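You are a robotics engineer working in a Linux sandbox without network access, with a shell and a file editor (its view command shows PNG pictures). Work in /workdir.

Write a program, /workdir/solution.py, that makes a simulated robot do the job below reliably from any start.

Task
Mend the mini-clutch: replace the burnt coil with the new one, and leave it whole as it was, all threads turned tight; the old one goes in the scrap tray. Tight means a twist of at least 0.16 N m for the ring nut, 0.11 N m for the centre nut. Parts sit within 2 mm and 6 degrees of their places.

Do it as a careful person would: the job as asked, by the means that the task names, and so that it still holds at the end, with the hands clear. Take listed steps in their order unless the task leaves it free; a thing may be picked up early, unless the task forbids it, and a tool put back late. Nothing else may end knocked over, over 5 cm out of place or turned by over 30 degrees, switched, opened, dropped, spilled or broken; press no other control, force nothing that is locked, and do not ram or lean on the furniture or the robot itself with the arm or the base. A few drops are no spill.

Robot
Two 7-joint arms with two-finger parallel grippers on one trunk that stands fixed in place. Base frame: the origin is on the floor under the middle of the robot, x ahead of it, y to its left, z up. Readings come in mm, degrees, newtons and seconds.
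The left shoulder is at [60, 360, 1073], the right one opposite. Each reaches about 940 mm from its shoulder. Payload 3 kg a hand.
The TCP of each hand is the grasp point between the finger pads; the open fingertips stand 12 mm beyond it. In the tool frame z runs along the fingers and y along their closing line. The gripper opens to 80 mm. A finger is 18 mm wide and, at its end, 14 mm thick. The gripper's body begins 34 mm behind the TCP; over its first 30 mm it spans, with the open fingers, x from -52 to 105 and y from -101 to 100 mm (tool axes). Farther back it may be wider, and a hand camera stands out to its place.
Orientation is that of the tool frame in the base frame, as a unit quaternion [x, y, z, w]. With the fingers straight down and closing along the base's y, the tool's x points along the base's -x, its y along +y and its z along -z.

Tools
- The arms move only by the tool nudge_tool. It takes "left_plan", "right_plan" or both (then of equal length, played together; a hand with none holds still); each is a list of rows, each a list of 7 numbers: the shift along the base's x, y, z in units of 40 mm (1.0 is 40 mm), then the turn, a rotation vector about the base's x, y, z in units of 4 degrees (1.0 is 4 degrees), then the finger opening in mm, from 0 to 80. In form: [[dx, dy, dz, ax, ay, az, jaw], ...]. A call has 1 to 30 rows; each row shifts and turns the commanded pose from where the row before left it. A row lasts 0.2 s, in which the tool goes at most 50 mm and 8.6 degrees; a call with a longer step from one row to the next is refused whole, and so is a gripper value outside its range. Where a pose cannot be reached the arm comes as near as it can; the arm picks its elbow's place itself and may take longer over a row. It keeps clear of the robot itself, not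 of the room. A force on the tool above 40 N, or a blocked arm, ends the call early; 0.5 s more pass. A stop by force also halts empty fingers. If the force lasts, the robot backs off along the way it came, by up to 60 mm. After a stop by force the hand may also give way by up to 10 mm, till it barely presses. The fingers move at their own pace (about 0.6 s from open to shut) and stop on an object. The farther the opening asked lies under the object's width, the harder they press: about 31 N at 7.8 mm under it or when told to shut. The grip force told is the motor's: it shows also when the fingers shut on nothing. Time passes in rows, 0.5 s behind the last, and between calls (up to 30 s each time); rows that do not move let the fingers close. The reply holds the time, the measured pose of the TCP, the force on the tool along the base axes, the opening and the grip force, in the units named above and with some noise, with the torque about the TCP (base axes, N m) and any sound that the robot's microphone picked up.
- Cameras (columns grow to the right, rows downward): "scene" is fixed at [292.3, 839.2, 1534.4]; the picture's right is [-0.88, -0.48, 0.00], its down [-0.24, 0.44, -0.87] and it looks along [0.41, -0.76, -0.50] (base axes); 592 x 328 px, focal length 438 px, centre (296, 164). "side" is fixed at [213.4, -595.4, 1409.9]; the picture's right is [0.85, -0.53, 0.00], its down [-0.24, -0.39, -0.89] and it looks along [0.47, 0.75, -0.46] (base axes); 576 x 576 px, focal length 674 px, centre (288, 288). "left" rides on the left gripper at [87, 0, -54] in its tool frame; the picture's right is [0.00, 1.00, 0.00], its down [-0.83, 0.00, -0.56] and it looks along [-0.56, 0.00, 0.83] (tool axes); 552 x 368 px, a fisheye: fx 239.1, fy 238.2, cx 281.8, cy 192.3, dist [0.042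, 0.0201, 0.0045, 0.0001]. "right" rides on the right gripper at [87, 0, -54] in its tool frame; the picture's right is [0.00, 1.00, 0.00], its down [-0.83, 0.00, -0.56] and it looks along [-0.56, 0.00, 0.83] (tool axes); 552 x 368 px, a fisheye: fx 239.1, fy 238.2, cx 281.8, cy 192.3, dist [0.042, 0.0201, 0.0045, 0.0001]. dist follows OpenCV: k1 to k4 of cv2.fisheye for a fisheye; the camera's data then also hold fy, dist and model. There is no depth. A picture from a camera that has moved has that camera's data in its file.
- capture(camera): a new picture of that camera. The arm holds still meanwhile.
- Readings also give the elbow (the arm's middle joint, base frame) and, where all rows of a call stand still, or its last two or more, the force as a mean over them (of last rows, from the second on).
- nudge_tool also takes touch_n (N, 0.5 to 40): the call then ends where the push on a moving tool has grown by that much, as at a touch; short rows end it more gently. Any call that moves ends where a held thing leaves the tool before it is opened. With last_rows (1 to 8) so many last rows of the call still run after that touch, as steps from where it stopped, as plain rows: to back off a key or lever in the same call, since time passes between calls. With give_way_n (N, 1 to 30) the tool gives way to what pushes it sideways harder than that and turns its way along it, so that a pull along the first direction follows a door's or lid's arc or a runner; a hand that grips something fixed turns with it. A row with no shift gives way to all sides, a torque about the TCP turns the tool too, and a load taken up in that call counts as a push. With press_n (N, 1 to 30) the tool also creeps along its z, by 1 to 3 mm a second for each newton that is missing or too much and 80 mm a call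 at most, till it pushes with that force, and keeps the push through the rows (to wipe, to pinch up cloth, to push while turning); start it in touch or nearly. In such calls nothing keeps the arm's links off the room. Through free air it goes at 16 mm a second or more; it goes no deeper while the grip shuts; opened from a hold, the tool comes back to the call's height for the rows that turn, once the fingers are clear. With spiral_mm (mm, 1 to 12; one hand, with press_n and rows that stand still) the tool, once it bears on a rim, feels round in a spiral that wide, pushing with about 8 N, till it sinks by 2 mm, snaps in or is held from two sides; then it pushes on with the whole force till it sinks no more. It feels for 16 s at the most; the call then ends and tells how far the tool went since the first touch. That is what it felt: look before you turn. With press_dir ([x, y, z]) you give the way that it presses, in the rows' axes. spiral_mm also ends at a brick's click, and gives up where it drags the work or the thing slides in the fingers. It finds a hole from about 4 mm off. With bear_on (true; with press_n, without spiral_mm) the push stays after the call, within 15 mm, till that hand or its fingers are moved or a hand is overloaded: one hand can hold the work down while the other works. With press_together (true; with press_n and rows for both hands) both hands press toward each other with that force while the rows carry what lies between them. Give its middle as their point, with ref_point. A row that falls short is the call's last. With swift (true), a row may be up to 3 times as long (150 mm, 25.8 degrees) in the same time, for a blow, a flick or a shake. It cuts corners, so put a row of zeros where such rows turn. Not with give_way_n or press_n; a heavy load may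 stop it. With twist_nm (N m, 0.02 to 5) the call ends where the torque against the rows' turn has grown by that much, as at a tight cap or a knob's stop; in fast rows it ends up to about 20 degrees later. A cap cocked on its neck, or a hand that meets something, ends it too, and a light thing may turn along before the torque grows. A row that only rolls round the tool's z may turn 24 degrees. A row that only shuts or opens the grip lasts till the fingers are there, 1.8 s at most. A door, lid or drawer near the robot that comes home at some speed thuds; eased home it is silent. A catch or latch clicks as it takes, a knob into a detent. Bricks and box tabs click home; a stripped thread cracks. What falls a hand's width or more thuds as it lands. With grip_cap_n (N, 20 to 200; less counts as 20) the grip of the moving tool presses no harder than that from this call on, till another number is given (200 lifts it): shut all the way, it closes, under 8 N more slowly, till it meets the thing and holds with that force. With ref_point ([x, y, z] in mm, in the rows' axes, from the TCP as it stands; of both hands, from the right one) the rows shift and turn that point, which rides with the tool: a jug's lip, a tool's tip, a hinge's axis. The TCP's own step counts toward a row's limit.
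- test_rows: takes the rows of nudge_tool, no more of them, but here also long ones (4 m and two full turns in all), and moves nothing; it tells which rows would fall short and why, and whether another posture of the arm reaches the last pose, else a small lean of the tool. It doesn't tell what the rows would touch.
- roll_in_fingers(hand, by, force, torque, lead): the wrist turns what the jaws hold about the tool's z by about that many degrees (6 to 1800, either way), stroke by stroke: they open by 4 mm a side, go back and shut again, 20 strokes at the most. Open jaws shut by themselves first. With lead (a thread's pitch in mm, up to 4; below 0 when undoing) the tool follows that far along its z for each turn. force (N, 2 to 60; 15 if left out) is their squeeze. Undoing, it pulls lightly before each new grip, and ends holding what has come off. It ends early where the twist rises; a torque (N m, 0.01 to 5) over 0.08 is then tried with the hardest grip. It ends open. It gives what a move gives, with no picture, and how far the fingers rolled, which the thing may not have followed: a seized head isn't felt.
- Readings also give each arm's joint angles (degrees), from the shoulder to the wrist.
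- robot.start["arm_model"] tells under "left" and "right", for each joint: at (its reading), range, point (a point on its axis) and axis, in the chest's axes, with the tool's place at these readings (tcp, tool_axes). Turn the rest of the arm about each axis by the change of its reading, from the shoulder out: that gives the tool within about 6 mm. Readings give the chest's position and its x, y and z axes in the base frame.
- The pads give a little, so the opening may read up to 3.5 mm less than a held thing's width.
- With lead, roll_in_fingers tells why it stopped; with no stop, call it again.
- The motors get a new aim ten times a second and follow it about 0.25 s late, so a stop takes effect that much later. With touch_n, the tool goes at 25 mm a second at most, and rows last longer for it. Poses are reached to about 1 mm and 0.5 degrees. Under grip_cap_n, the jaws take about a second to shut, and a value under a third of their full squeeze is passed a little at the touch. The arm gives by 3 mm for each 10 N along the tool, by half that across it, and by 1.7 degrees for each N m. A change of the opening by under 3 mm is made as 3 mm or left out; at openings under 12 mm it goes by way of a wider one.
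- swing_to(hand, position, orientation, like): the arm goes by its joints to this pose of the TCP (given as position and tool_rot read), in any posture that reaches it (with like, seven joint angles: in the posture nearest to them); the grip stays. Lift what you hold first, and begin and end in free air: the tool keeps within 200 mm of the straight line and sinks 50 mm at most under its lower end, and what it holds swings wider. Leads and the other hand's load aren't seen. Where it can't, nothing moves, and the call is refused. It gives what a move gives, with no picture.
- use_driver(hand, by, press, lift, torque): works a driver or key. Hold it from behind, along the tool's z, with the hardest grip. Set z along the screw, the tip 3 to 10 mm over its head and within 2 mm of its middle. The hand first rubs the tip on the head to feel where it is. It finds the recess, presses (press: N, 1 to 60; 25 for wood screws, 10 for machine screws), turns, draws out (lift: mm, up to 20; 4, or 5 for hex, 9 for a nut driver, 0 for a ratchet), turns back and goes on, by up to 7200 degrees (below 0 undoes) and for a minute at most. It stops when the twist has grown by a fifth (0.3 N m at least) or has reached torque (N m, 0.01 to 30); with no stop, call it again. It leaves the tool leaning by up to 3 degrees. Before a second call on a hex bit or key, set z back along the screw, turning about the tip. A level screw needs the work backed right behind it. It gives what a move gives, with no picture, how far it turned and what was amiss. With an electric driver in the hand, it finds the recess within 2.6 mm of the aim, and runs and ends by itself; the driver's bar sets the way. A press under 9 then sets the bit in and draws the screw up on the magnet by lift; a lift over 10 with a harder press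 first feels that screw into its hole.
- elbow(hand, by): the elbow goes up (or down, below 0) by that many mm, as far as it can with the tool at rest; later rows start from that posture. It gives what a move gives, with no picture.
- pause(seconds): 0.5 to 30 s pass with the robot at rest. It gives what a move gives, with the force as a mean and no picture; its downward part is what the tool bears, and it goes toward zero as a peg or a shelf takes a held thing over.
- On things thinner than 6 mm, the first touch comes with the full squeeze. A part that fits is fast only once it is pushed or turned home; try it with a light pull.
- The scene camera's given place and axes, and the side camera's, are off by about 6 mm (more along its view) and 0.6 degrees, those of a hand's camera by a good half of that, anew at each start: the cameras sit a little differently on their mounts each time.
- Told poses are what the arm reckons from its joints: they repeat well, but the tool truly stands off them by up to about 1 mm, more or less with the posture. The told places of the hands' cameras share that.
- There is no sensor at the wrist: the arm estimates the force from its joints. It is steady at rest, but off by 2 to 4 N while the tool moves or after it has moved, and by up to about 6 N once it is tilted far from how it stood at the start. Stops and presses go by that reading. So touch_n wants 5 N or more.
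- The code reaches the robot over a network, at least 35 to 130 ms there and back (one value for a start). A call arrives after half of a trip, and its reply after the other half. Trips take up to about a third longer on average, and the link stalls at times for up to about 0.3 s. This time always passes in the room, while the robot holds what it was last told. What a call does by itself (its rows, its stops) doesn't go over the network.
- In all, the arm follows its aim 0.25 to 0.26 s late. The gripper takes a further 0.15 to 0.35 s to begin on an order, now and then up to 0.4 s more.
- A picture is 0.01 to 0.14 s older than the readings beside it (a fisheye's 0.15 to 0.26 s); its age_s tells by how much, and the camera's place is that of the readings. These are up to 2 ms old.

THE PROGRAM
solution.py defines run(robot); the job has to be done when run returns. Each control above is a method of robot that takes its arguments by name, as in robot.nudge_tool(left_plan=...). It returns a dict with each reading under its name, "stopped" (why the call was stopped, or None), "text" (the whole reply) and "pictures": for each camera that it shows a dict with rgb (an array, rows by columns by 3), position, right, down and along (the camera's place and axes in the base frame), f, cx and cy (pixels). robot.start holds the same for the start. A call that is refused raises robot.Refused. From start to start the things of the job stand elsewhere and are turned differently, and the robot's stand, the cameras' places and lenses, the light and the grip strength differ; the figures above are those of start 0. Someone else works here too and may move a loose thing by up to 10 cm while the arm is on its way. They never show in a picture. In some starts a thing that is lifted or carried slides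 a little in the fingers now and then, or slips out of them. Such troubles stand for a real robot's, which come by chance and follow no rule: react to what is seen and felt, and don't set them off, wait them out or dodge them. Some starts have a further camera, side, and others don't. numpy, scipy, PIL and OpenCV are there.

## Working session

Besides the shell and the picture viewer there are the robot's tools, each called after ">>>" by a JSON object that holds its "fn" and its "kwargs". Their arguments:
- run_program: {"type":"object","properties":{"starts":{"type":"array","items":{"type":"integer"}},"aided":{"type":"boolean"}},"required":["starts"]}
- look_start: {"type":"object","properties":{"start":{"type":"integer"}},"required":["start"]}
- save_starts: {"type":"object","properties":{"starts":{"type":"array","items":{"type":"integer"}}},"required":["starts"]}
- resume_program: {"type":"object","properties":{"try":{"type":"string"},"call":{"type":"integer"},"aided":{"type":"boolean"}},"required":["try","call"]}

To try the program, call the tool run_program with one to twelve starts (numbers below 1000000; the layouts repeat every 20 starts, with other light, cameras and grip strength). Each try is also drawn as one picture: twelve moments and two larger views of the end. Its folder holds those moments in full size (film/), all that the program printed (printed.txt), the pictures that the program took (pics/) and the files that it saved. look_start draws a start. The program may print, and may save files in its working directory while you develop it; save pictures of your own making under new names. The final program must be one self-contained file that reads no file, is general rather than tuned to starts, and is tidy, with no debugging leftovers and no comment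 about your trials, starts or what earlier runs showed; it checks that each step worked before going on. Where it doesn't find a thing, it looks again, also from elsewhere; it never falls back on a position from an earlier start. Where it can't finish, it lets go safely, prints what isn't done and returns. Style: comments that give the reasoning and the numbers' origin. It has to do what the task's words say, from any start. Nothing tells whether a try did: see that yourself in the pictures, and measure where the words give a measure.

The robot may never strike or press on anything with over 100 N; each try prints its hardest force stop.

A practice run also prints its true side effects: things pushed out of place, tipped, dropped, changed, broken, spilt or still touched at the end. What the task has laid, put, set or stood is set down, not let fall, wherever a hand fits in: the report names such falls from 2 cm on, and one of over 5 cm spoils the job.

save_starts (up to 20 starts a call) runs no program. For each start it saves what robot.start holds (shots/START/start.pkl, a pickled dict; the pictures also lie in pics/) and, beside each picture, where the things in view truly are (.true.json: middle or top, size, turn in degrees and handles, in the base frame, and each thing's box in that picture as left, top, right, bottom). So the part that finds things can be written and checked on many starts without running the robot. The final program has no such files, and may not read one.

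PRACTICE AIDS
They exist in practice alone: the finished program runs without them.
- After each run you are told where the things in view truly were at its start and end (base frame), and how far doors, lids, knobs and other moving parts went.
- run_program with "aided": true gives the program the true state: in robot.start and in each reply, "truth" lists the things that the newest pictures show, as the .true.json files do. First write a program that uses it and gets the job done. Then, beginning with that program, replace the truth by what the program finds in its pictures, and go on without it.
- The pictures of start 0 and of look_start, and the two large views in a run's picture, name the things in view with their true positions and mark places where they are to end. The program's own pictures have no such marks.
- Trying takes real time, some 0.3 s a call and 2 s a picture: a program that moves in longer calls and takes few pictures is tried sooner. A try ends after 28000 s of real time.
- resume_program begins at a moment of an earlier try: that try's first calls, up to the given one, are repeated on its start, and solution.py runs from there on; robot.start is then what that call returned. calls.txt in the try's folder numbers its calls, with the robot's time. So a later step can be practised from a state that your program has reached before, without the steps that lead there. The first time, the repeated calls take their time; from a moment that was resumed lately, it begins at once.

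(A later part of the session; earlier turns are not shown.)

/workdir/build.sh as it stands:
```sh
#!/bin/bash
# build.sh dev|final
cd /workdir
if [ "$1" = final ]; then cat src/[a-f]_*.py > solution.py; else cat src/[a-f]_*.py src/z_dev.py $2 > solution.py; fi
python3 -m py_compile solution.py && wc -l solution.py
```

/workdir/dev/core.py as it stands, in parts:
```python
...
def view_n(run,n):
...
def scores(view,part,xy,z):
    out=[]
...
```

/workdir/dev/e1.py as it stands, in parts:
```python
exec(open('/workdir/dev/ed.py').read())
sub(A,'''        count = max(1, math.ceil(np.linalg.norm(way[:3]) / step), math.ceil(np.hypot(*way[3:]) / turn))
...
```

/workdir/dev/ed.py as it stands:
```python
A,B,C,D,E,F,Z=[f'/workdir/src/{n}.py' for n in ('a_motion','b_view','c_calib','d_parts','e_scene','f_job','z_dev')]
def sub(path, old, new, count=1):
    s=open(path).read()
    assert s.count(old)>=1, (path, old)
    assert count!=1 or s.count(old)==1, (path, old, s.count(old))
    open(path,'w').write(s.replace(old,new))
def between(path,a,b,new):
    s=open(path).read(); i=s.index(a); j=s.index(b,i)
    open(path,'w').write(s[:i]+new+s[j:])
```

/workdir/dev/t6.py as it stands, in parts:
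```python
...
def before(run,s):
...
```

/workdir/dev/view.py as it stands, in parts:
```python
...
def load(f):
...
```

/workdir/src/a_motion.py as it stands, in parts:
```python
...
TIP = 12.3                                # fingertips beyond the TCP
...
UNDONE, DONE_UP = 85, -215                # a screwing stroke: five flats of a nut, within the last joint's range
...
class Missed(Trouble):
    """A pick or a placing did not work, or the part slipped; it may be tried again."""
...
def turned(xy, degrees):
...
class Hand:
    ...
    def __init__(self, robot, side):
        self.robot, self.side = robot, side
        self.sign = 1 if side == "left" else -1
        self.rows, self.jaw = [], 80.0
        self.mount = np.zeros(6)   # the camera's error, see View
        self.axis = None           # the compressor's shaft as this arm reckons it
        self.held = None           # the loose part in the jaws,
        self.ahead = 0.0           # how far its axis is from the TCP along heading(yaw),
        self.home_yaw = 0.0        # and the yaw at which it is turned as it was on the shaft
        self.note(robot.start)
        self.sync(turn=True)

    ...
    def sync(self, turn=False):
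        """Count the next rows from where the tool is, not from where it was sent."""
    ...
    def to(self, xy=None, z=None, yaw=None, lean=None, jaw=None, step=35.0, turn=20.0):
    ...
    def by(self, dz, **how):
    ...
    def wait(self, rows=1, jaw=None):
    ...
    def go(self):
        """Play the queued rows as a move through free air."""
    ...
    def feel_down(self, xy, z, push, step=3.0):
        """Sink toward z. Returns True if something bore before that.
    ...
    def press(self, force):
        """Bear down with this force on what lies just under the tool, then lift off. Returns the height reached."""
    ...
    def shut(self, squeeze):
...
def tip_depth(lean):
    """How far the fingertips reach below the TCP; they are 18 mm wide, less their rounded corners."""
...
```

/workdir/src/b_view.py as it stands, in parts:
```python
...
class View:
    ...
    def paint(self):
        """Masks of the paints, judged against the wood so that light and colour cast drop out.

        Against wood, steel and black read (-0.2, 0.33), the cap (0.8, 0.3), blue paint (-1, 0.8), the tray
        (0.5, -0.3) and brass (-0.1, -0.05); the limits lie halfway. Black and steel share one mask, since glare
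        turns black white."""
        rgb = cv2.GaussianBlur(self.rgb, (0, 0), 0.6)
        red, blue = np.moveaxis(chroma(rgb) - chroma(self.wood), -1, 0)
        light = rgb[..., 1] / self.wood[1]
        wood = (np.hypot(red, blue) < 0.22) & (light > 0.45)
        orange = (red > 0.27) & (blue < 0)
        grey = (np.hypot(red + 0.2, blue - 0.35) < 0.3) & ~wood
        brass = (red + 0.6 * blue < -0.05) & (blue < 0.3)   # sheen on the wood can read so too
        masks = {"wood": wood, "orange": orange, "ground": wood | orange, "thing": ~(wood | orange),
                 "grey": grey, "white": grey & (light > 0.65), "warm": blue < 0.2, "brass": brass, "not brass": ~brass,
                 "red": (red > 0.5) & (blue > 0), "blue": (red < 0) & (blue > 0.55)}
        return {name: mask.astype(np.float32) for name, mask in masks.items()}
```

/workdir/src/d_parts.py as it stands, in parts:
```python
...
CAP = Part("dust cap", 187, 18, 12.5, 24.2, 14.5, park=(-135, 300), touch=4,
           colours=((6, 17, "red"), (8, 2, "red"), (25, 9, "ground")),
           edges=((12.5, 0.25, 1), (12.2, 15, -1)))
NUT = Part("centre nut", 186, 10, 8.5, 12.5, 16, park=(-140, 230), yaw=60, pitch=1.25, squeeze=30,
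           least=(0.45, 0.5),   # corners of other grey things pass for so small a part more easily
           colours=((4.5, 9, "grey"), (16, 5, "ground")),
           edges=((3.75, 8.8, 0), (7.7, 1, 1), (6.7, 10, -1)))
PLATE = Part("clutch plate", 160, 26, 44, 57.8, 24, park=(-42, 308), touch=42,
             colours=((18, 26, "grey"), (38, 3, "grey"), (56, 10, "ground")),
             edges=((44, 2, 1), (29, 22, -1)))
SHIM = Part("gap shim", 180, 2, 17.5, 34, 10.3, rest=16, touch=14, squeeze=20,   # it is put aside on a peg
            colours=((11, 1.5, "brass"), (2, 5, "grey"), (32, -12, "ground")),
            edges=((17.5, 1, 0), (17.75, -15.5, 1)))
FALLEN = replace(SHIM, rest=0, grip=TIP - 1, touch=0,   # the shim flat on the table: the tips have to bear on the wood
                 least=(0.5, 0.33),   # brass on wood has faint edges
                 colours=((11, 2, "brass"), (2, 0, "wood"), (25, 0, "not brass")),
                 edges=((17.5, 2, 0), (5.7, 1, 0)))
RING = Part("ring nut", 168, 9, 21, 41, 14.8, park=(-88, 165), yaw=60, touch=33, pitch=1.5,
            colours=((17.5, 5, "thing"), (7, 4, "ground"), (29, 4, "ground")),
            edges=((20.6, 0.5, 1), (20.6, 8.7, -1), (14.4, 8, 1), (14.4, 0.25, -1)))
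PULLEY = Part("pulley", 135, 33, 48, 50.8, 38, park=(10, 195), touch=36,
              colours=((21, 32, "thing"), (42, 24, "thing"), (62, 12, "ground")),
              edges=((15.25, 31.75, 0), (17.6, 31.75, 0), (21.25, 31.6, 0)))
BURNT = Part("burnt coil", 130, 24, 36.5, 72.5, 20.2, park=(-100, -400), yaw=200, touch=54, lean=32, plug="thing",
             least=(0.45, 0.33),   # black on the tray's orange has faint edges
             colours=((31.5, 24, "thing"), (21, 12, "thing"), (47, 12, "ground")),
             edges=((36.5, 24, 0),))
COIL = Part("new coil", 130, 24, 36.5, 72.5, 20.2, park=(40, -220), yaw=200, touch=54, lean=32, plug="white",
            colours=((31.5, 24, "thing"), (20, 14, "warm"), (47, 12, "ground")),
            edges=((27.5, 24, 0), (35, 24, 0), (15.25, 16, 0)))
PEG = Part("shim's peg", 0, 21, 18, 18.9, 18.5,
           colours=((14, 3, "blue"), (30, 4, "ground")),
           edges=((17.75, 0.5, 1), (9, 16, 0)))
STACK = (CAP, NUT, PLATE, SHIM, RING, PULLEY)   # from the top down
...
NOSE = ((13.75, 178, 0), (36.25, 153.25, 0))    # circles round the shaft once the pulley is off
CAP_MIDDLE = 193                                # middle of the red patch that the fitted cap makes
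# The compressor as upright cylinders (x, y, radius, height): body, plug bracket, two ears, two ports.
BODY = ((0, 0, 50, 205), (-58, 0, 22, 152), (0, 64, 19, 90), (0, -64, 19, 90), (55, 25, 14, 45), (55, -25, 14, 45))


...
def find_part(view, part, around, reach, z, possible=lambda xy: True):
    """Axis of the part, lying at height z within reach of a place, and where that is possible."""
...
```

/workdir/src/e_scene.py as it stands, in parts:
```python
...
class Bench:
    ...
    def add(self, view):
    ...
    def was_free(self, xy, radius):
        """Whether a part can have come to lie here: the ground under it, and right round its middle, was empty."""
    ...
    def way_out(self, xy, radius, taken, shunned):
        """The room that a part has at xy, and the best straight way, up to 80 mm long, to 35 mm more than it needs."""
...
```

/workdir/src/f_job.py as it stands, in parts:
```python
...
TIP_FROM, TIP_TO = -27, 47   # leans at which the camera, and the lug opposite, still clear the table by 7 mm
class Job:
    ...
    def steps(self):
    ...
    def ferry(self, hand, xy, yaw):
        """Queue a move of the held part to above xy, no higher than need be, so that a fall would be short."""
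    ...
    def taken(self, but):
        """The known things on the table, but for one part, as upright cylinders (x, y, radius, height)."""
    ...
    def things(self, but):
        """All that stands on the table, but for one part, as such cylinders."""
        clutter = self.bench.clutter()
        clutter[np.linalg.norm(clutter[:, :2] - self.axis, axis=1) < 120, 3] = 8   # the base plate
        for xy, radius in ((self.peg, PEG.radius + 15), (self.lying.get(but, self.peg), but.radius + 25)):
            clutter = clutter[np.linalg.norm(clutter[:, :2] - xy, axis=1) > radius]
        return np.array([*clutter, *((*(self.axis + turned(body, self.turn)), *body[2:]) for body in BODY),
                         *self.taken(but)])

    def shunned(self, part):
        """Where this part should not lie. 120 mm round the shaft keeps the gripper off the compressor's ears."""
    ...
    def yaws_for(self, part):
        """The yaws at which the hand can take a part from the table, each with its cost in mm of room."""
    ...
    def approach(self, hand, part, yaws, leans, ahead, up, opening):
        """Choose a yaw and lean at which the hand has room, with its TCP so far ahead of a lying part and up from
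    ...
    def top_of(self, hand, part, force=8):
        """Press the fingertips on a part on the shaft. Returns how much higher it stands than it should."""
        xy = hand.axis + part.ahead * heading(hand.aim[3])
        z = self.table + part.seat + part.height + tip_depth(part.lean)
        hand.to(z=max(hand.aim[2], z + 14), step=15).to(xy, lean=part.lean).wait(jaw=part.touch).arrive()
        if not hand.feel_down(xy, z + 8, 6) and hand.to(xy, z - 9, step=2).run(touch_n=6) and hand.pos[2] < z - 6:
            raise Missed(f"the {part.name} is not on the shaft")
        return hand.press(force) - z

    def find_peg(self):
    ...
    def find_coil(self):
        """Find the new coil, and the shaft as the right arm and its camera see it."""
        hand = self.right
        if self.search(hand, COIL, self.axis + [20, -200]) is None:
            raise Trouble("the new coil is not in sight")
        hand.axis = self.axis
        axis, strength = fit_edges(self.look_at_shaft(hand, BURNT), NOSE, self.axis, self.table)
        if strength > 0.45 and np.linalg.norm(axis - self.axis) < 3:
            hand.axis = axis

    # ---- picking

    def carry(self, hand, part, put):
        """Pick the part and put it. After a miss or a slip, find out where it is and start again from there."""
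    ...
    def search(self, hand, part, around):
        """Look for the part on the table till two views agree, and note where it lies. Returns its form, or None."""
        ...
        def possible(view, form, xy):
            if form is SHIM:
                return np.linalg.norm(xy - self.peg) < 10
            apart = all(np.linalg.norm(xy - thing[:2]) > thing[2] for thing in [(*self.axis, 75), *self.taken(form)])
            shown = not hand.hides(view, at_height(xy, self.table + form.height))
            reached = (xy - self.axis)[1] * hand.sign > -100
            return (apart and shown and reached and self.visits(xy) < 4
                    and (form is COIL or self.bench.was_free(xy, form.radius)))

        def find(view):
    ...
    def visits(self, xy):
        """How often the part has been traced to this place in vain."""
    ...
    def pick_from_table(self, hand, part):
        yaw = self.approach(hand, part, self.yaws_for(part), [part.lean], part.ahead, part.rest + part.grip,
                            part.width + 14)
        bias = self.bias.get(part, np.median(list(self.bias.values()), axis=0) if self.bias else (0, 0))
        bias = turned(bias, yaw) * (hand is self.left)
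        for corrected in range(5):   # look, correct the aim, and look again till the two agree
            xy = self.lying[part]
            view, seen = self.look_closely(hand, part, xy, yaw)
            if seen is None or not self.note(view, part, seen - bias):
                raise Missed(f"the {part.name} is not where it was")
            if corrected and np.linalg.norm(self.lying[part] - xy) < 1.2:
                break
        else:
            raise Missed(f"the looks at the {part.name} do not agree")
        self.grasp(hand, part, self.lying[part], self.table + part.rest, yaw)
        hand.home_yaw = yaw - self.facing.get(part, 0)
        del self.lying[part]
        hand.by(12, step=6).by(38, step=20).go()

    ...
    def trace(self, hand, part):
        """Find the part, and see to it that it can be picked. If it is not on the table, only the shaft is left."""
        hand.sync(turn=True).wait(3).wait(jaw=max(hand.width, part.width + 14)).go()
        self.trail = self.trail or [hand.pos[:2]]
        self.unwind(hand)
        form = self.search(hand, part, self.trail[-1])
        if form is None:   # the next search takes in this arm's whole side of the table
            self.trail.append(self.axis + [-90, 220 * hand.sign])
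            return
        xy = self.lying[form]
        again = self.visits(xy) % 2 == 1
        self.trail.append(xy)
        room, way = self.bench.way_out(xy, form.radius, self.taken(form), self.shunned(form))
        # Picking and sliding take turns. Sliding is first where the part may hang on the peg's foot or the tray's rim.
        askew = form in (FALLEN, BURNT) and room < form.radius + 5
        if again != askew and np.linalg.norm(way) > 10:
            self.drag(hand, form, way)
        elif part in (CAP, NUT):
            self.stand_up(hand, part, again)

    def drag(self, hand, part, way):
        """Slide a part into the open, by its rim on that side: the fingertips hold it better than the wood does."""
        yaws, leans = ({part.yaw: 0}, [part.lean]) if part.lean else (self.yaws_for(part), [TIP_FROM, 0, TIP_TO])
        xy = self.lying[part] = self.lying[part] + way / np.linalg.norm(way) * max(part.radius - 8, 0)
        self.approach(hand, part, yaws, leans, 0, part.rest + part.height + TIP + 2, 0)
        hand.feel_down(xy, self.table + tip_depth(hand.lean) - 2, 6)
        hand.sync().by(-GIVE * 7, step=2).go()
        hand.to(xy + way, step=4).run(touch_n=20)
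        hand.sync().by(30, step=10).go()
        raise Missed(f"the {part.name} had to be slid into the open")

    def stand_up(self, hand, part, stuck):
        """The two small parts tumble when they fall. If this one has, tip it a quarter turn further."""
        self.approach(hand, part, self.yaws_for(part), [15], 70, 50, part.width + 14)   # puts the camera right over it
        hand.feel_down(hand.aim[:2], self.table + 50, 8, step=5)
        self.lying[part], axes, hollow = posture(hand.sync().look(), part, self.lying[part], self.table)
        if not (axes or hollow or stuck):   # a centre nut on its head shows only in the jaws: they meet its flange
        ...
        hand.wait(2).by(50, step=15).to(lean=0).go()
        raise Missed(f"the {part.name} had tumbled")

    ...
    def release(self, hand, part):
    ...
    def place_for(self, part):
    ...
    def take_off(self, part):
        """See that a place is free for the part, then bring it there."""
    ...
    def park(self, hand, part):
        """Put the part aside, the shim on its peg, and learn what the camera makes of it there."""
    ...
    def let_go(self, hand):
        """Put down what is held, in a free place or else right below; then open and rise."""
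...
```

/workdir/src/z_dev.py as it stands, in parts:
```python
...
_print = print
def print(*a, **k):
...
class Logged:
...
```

View /workdir/pics/a1.png

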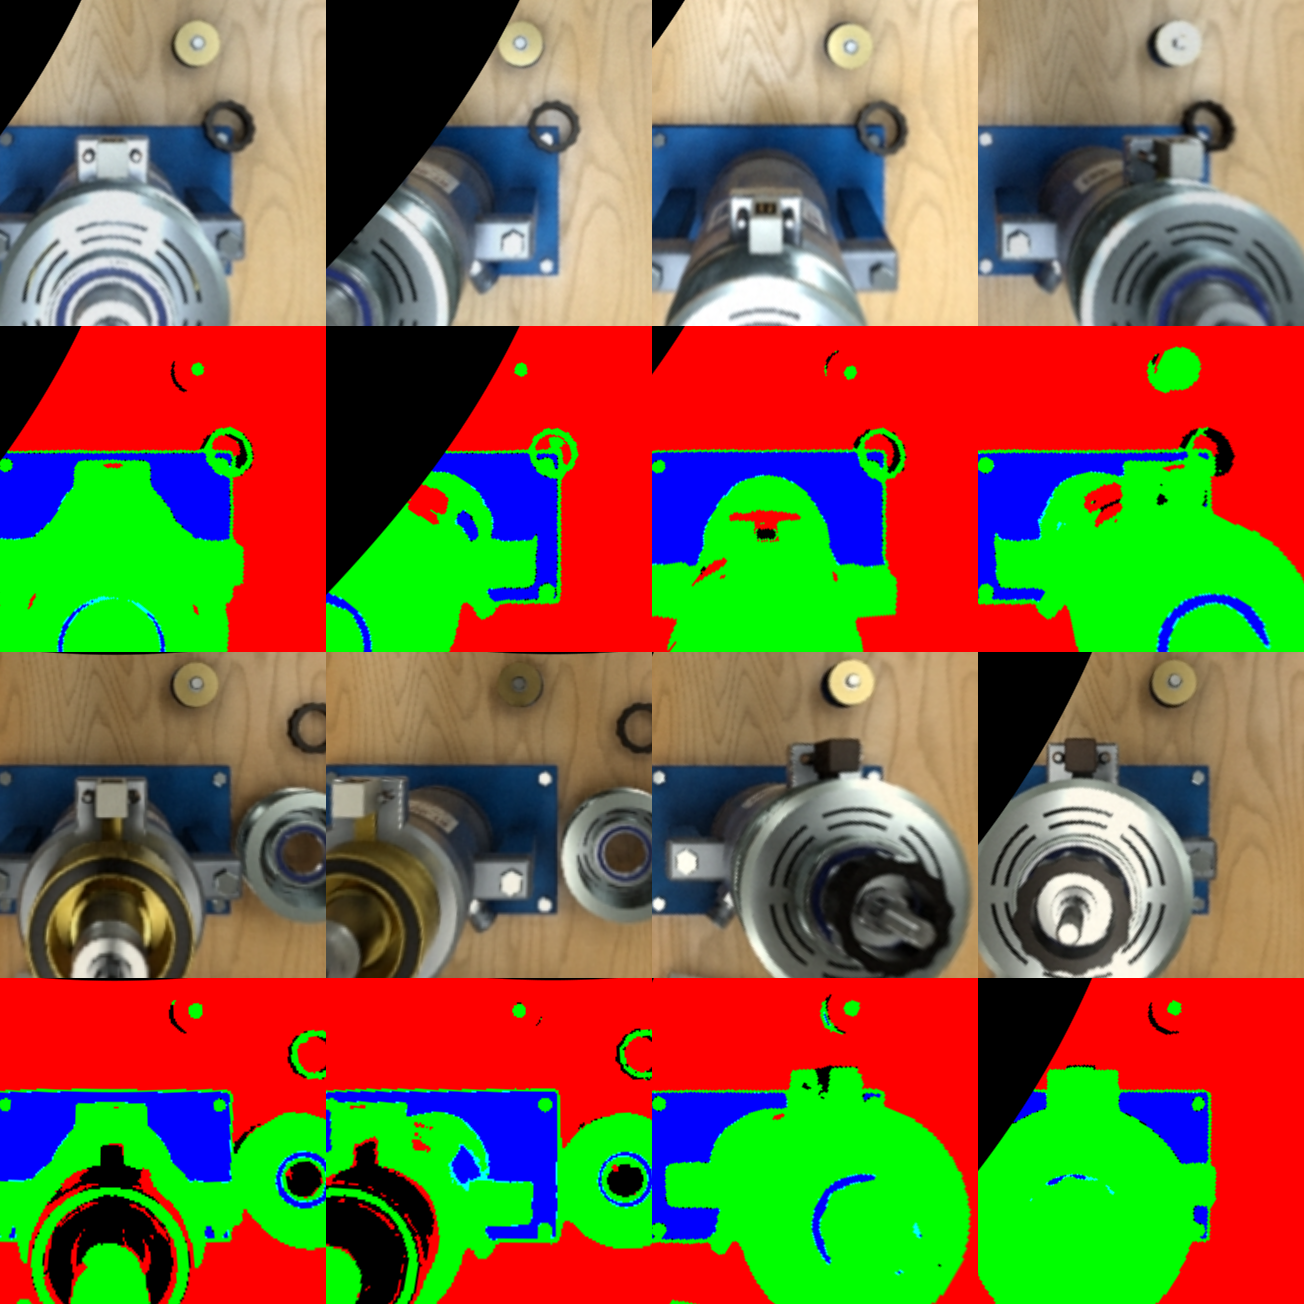

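```bash
cd /workdir && cat > /tmp/e2.py <<'EOF'
exec(open('/workdir/dev/ed.py').read())
sub(A,'''        self.axis = None           # the compressor's shaft as this arm reckons it
''','''        self.axis = None           # the compressor's shaft as this arm reckons it,
        self.high = 0.0            # and how much too high it feels things there
''')
sub(B,'''        masks = {"wood": wood, "orange": orange, "ground": wood | orange, "thing": ~(wood | orange),
                 "grey": grey, "white": grey & (light > 0.65), "warm": blue < 0.2, "brass": brass, "not brass": ~brass,
                 "red": (red > 0.5) & (blue > 0), "blue": (red < 0) & (blue > 0.55)}
''','''        painted = (red < 0) & (blue > 0.55)
        ground = wood | orange | painted & ~grey
        masks = {"wood": wood, "orange": orange, "blue": painted, "ground": ground, "thing": ~ground,
                 "grey": grey, "white": grey & (light > 0.65), "warm": blue < 0.2, "brass": brass, "not brass": ~brass,
                 "red": (red > 0.5) & (blue > 0)}
''')
sub(D,'colours=((21, 32, "thing"), (42, 24, "thing"), (62, 12, "ground"))','colours=((25, 28, "thing"), (42, 24, "thing"), (62, 12, "ground"))')
sub(D,'colours=((11, 2, "brass"), (2, 0, "wood"), (25, 0, "not brass"))','colours=((11, 2, "brass"), (2, 0, "ground"), (25, 0, "not brass"))')
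sub(D,'colours=((14, 3, "blue"), (30, 4, "ground"))','colours=((14, 3, "blue"), (30, 4, "wood"))')
sub(D,'''# The compressor as upright cylinders (x, y, radius, height): body, plug bracket, two ears, two ports.
BODY = ((0, 0, 50, 205), (-58, 0, 22, 152), (0, 64, 19, 90), (0, -64, 19, 90), (55, 25, 14, 45), (55, -25, 14, 45))
''','''# The compressor as upright cylinders (x, y, radius, height): body, plug bracket, two ears, two ports, four bolts.
BODY = ((0, 0, 50, 205), (-58, 0, 22, 152), (0, 64, 19, 90), (0, -64, 19, 90), (55, 25, 14, 45), (55, -25, 14, 45),
        *((x, y, 7, 13) for x in (-50, 50) for y in (-86, 86)))
''')
sub(F,'''        return np.array([*clutter, *((*(self.axis + turned(body, self.turn)), *body[2:]) for body in BODY),
                         *self.taken(but)])
''','''        return np.array([*clutter, *self.body(), *self.taken(but)])

    def body(self):
        return [(*(self.axis + turned(piece, self.turn)), *piece[2:]) for piece in BODY]
''')
sub(F,'''        return hand.press(force) - z
''','''        return hand.press(force) - z - hand.high
''')
sub(F,'''            hand.axis = axis

''','''            hand.axis = axis
        hand.high = self.top_of(hand, BURNT)   # the two arms differ by up to 2 mm

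''')
sub(F,'''            apart = all(np.linalg.norm(xy - thing[:2]) > thing[2] for thing in [(*self.axis, 75), *self.taken(form)])
''','''            apart = all(np.linalg.norm(xy - thing[:2]) > thing[2] for thing in self.body() + self.taken(form))
''')
sub(F,'''            return (apart and shown and reached and self.visits(xy) < 4
                    and (form is COIL or self.bench.was_free(xy, form.radius)))
''','''            on_base = np.all(abs(turned(xy - self.axis, -self.turn)) < np.add(BASE, 12))
            return (apart and shown and reached and self.visits(xy) < 4
                    and (form is COIL or on_base or self.bench.was_free(xy, form.radius)))
''')
sub(D,'''CAP_MIDDLE = 193 ''','''BASE = (60, 95)                                 # half the sides of the base plate, which is 8 thick
CAP_MIDDLE = 193 ''')
between(F,'''        again = self.visits(xy) % 2 == 1''','''    def drag(self''','''        visits = self.visits(xy)
        self.trail.append(xy)
        room, way = self.bench.way_out(xy, form.radius, self.taken(form), self.shunned(form))
        # Lifting and sliding take turns. Sliding is first for what is too thin, or too wide, to be gripped askew.
        askew = form is not SHIM and room < form.radius + 5
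        if visits % 2 != (askew and form in (FALLEN, BURNT)) and np.linalg.norm(way) > 10:
            self.drag(hand, form, way)
        elif askew:
            self.fish(hand, form)
        elif part in (CAP, NUT):
            self.stand_up(hand, part, visits % 2)

    def fish(self, hand, part):
        """Grip a part that may hang on the base plate or a rim, as deep as the fingers get, and lay it in the open."""
        leans = [part.lean] if part.lean else [TIP_FROM, 0, TIP_TO / 2, TIP_TO]
        self.approach(hand, part, self.yaws_for(part), leans, part.ahead, part.grip + 8, part.width + 14)
        hand.feel_down(hand.aim[:2], self.table + part.grip - TIP + tip_depth(hand.lean), 6)
        hand.sync().shut(30)
        if hand.width < part.width - 3:
            raise Missed(f"the jaws miss the {part.name}")
        hand.held, hand.ahead = replace(part, lean=hand.aim[4]), -part.ahead
        self.lay_aside(hand, part, hand.aim[4])
        raise Missed(f"the {part.name} had to be lifted into the open")

    def lay_aside(self, hand, part, lean):
        """Put down, by feel alone, a part that is held in some odd way. It has to be found anew."""
        del self.lying[part]
        # Always at the same yaw, so that each tipping carries on from the one before.
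        self.ferry(hand.by(30, step=8), self.place_for(part), part.yaw * bool(part.lean)).to(lean=lean).go()
        hand.feel_down(hand.aim[:2], self.table + tip_depth(lean) - 3, 6)
        self.release(hand, hand.held)
        hand.wait(2).by(50, step=15).to(lean=part.lean).go()
        self.trail = [hand.pos[:2]]

''')
between(F,'''        del self.lying[part]
        # Always set down at the same yaw''','''        raise Missed(f"the {part.name} had tumbled")''','''        self.lay_aside(hand, part, TIP_TO)
''')
EOF
python3 /tmp/e2.py; grep -n "FALLEN" src/f_job.py; cat > /tmp/v.py <<'EOF'
exec(open('/workdir/dev/core.py').read())
for run,ns,part,xy in (('052_start108',(368,370,372,374,376,378),RING,(660,281)),('052_start107',(317,319),PULLEY,(734.8,337.6)),('052_start107',(328,330,351,353),PULLEY,(726,289))):
    for n in ns:
        v,d=view_n('/workdir/runs/'+run,n); xy=np.array(xy,float)
        print(run,n,scores(v,part,xy,840),find_part(v,part,xy,320,840,lambda p: np.linalg.norm(p-xy)<60))
EOF
python3 /tmp/v.py
```

```text
430:        if visits % 2 != (askew and form in (FALLEN, BURNT)) and np.linalg.norm(way) > 10:
666:                self.carry(hand, SHIM if hand.held is FALLEN else hand.held, self.park)
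052_start108 368 ([0.89, 0.76, 0.95], 0.64, 0.61) [661.7  282.45]
052_start108 370 ([0.98, 0.39, 0.94], 0.36, 0.72) None
052_start108 372 ([0.85, 0.86, 0.95], 0.69, 0.56) [663.2  283.45]
052_start108 374 ([0.93, 0.54, 0.75], 0.38, 0.68) [661.95 283.95]
052_start108 376 ([0.8, 0.55, 0.95], 0.42, 0.64) [661.2 282.8]
052_start108 378 ([0.84, 0.83, 0.75], 0.52, 0.57) [661.15 280.9 ]
052_start107 317 ([0.76, 1.0, 0.87], 0.66, 0.72) [735.5 337.7]
052_start107 319 ([0.78, 1.0, 0.89], 0.69, 0.7) [735.35 337.7 ]
052_start107 328 ([0.77, 1.0, 0.84], 0.65, 0.6) [721.2 286.2]
052_start107 330 ([1.0, 1.0, 0.94], 0.94, 0.74) [723.1  284.75]
052_start107 351 ([1.0, 1.0, 0.93], 0.93, 1.09) [723.2 285.7]
052_start107 353 ([1.0, 1.0, 0.88], 0.88, 0.86) [725.2 287.7]
```

```bash
cd /workdir && cat > /tmp/v.py <<'EOF'
exec(open('/workdir/dev/core.py').read())
res={}
for run in sorted(glob.glob('/workdir/runs/052_*')):
    st=pickle.load(open(sorted(glob.glob(run+'/state*newcoil*'))[0],'rb'))
    for part in (CAP,NUT,PLATE,SHIM,RING,PULLEY):
        f=sorted(glob.glob(run+f'/c*park-look_closely_{part.name.replace(" ","")}.pkl'))[-1]
        v,d=view_n(run,int(os.path.basename(f)[1:4])); xy=st['lying'][part.name]
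        res.setdefault(part.name,[]).append(scores(v,part,xy,st['table']+part.rest)[1])
        if part is PULLEY:
            for r,h in ((21,32),(23,32),(24,32),(28,24),(31,24),(34,24),(16.5,32)):
                res.setdefault((r,h),[]).append(scores(v,replace(PULLEY,colours=((r,h,'thing'),)),xy,st['table'])[1])
for k,v in res.items(): print(k,v)
EOF
python3 /tmp/v.py
```

```text
dust cap [0.69, 0.79, 0.79, 0.81, 0.97, 0.85, 0.89, 0.91, 0.75, 0.77, 0.83, 1.0]
centre nut [1.0, 1.0, 1.0, 1.0, 1.0, 1.0, 1.0, 1.0, 1.0, 1.0, 0.99, 1.0]
clutch plate [1.0, 1.0, 0.97, 1.0, 1.0, 1.0, 1.0, 1.0, 1.0, 1.0, 0.97, 1.0]
gap shim [1.0, 1.0, 0.98, 1.0, 1.0, 1.0, 1.0, 1.0, 1.0, 1.0, 1.0, 1.0]
ring nut [0.69, 1.0, 0.94, 0.83, 0.73, 0.84, 0.65, 0.97, 0.97, 1.0, 0.58, 1.0]
pulley [0.7, 0.66, 0.8, 0.67, 0.67, 0.6, 0.65, 0.75, 0.61, 0.65, 0.71, 0.61]
(21, 32) [0.54, 0.48, 0.51, 0.53, 0.5, 0.59, 0.58, 0.68, 0.54, 0.63, 0.53, 0.46]
(23, 32) [1.0, 0.99, 1.0, 1.0, 1.0, 0.74, 1.0, 1.0, 0.97, 0.83, 1.0, 0.97]
(24, 32) [1.0, 1.0, 1.0, 1.0, 1.0, 0.93, 1.0, 1.0, 1.0, 0.97, 1.0, 1.0]
(28, 24) [0.77, 0.77, 0.78, 0.79, 0.8, 0.87, 0.91, 0.81, 0.87, 0.89, 0.83, 0.79]
(31, 24) [0.96, 0.99, 1.0, 0.98, 1.0, 0.82, 0.98, 1.0, 0.92, 0.87, 1.0, 0.96]
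(34, 24) [1.0, 1.0, 1.0, 1.0, 1.0, 1.0, 1.0, 0.97, 1.0, 1.0, 1.0, 1.0]
(16.5, 32) [1.0, 0.96, 1.0, 1.0, 0.97, 0.7, 1.0, 1.0, 0.99, 0.75, 0.96, 0.96]
```

```bash
cd /workdir && sed -i 's/colours=((25, 28, "thing")/colours=((24, 32, "thing")/' src/d_parts.py && cat > dev/drill.py <<'EOF'

# experiment: let go of every part on purpose beside the compressor, to practise the recovery
def print(*a, **k): _print("##", *a, file=_LOG, flush=True)
_armed = [False]; _rng = None
_ferry = Job.ferry
def _ferry2(self, hand, xy, yaw):
    if not _armed[0]: return _ferry(self, hand, xy, yaw)
    part = hand.held; hand.go(); p = hand.aim[:3].copy()
    _ferry(self, hand, xy, yaw)
    rows = hand.rows; pos = p + 40 * np.cumsum(np.array(rows)[:, :3], 0)
    far = np.linalg.norm(pos[:, :2] - self.axis, axis=1)
    ok = [k for k in range(len(rows)) if NEAR <= far[k] < FAR and np.hypot(*rows[k][:2]) > 0.1]
    if not ok: return hand
    _armed[0] = False
    k = _rng.choice(ok); jaw = min(80, part.width + 14)
    hand.rows = rows[:k + 1]
    for j in range(max(k - 2, 0), len(hand.rows)): hand.rows[j] = [*hand.rows[j][:6], jaw]
    hand.jaw = jaw; hand.held = None; hand.wait(4).run()
    hand.sync(turn=True)
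    raise Missed(f"EXPERIMENT let go of the {part.name} at {far[k]:.0f} axis {self.axis[0]:.0f} {self.axis[1]:.0f}")
Job.ferry = _ferry2
def run(robot):
    global _rng
    _rng = np.random.default_rng(SEED + int(robot.start["pictures"]["left"]["rgb"].astype(int).sum()))
    job = Job(Logged(robot)); steps = dict(job.steps())
    for name in list(steps)[:4]: steps[name]()
    def toward(hand, part):
        if _armed[0]: job.ferry(hand, hand.axis, UNDONE if part.pitch else hand.home_yaw).go()
        _armed[0] = False
        job.park(hand, part)
    def attempt(hand, part, step, drop):
        _armed[0] = drop and part.name in WHICH
        try: step(); print("OUTCOME ok", part.name); return True
        except (Trouble, robot.Refused) as t:
            print("OUTCOME FAIL", part.name, t); _armed[0] = False; job.let_go(hand); job.trail, job.tried = [], []
            for c in ("scene", hand.side):
                for t in robot.capture(camera=c).get("truth", []):
                    if t["name"].endswith(part.name): print("END", t["centre"], t.get("tilt"))
            return False
    for part in STACK:
        ok = attempt(job.left, part, lambda: job.take_off(part), OFF)
        for _ in range(REPEAT * (part.name in WHICH)):
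            ok = ok and attempt(job.left, part, lambda: job.carry(job.left, part, toward), True)
    if "burnt coil" in WHICH or "new coil" in WHICH:
        for name in ("clear the left hand", "find the scrap tray", "find the new coil"): steps[name]()
        attempt(job.right, BURNT, steps["put the burnt coil in the scrap tray"], True)
        attempt(job.right, COIL, steps["fit the new coil"], True)
WHICH = ("dust cap", "centre nut", "clutch plate", "gap shim", "ring nut", "pulley", "burnt coil", "new coil")
NEAR, FAR, SEED, REPEAT, OFF = 0, 150, 1, 1, True
EOF
cat > dev/drops.py <<'EOF'
import sys,re,collections
tot=collections.defaultdict(lambda:[0,0])
verbose='-v' in sys.argv
for run in [a for a in sys.argv[1:] if a!='-v']:
    cur=None
    for l in open(run+'/log.txt'):
        m=re.match(r'## EXPERIMENT let go of the (.*) at (\d+) axis (\S+) (\S+);',l)
        if m: cur=dict(part=m[1],far=m[2],ax=(float(m[3]),float(m[4])),land=None,msgs=[],n=n,stops=0); continue
        if l[0].isdigit(): n=l.split()[0]
        if cur is None: continue
        if 'passed its limit' in l: cur['stops']+=1
        m=re.search(r"capture .*\[\('[^']*', \[([^\]]*)\], (\S+), (\S+)\)",l)
        if m and cur['land'] is None:
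            c=[float(x) for x in m[1].split(',')]; cur['land']=f"({c[0]-cur['ax'][0]:.0f},{c[1]-cur['ax'][1]:.0f},{c[2]-840:.0f}) tilt {m[3]}"
        if l.startswith('## OUTCOME'):
            ok='ok' in l.split()[2]; tot[cur['part']][0]+=1; tot[cur['part']][1]+=not ok
            short=lambda s:s.replace('the '+cur['part'],'').replace('; trying again','').replace('had to be ','').replace(' into the open','').strip()[:22]
            msgs=[short(s) for s in cur['msgs']]
            if verbose or not ok or len(msgs)>3 or cur['stops']:
                print(run.split('start')[-1],'#'+cur['n'],cur['part'],cur['far'],cur['land'],'ok' if ok else 'FAIL',f"stops={cur['stops']}" if cur['stops'] else '',dict(collections.Counter(msgs)))
            cur=None
        elif l.startswith('## '): cur['msgs'].append(l[3:].strip())
print({k:tuple(v) for k,v in tot.items()}, sum(v[0] for v in tot.values()), sum(v[1] for v in tot.values()))
EOF
./build.sh dev dev/drill.py
```

```text
1479 solution.py
```

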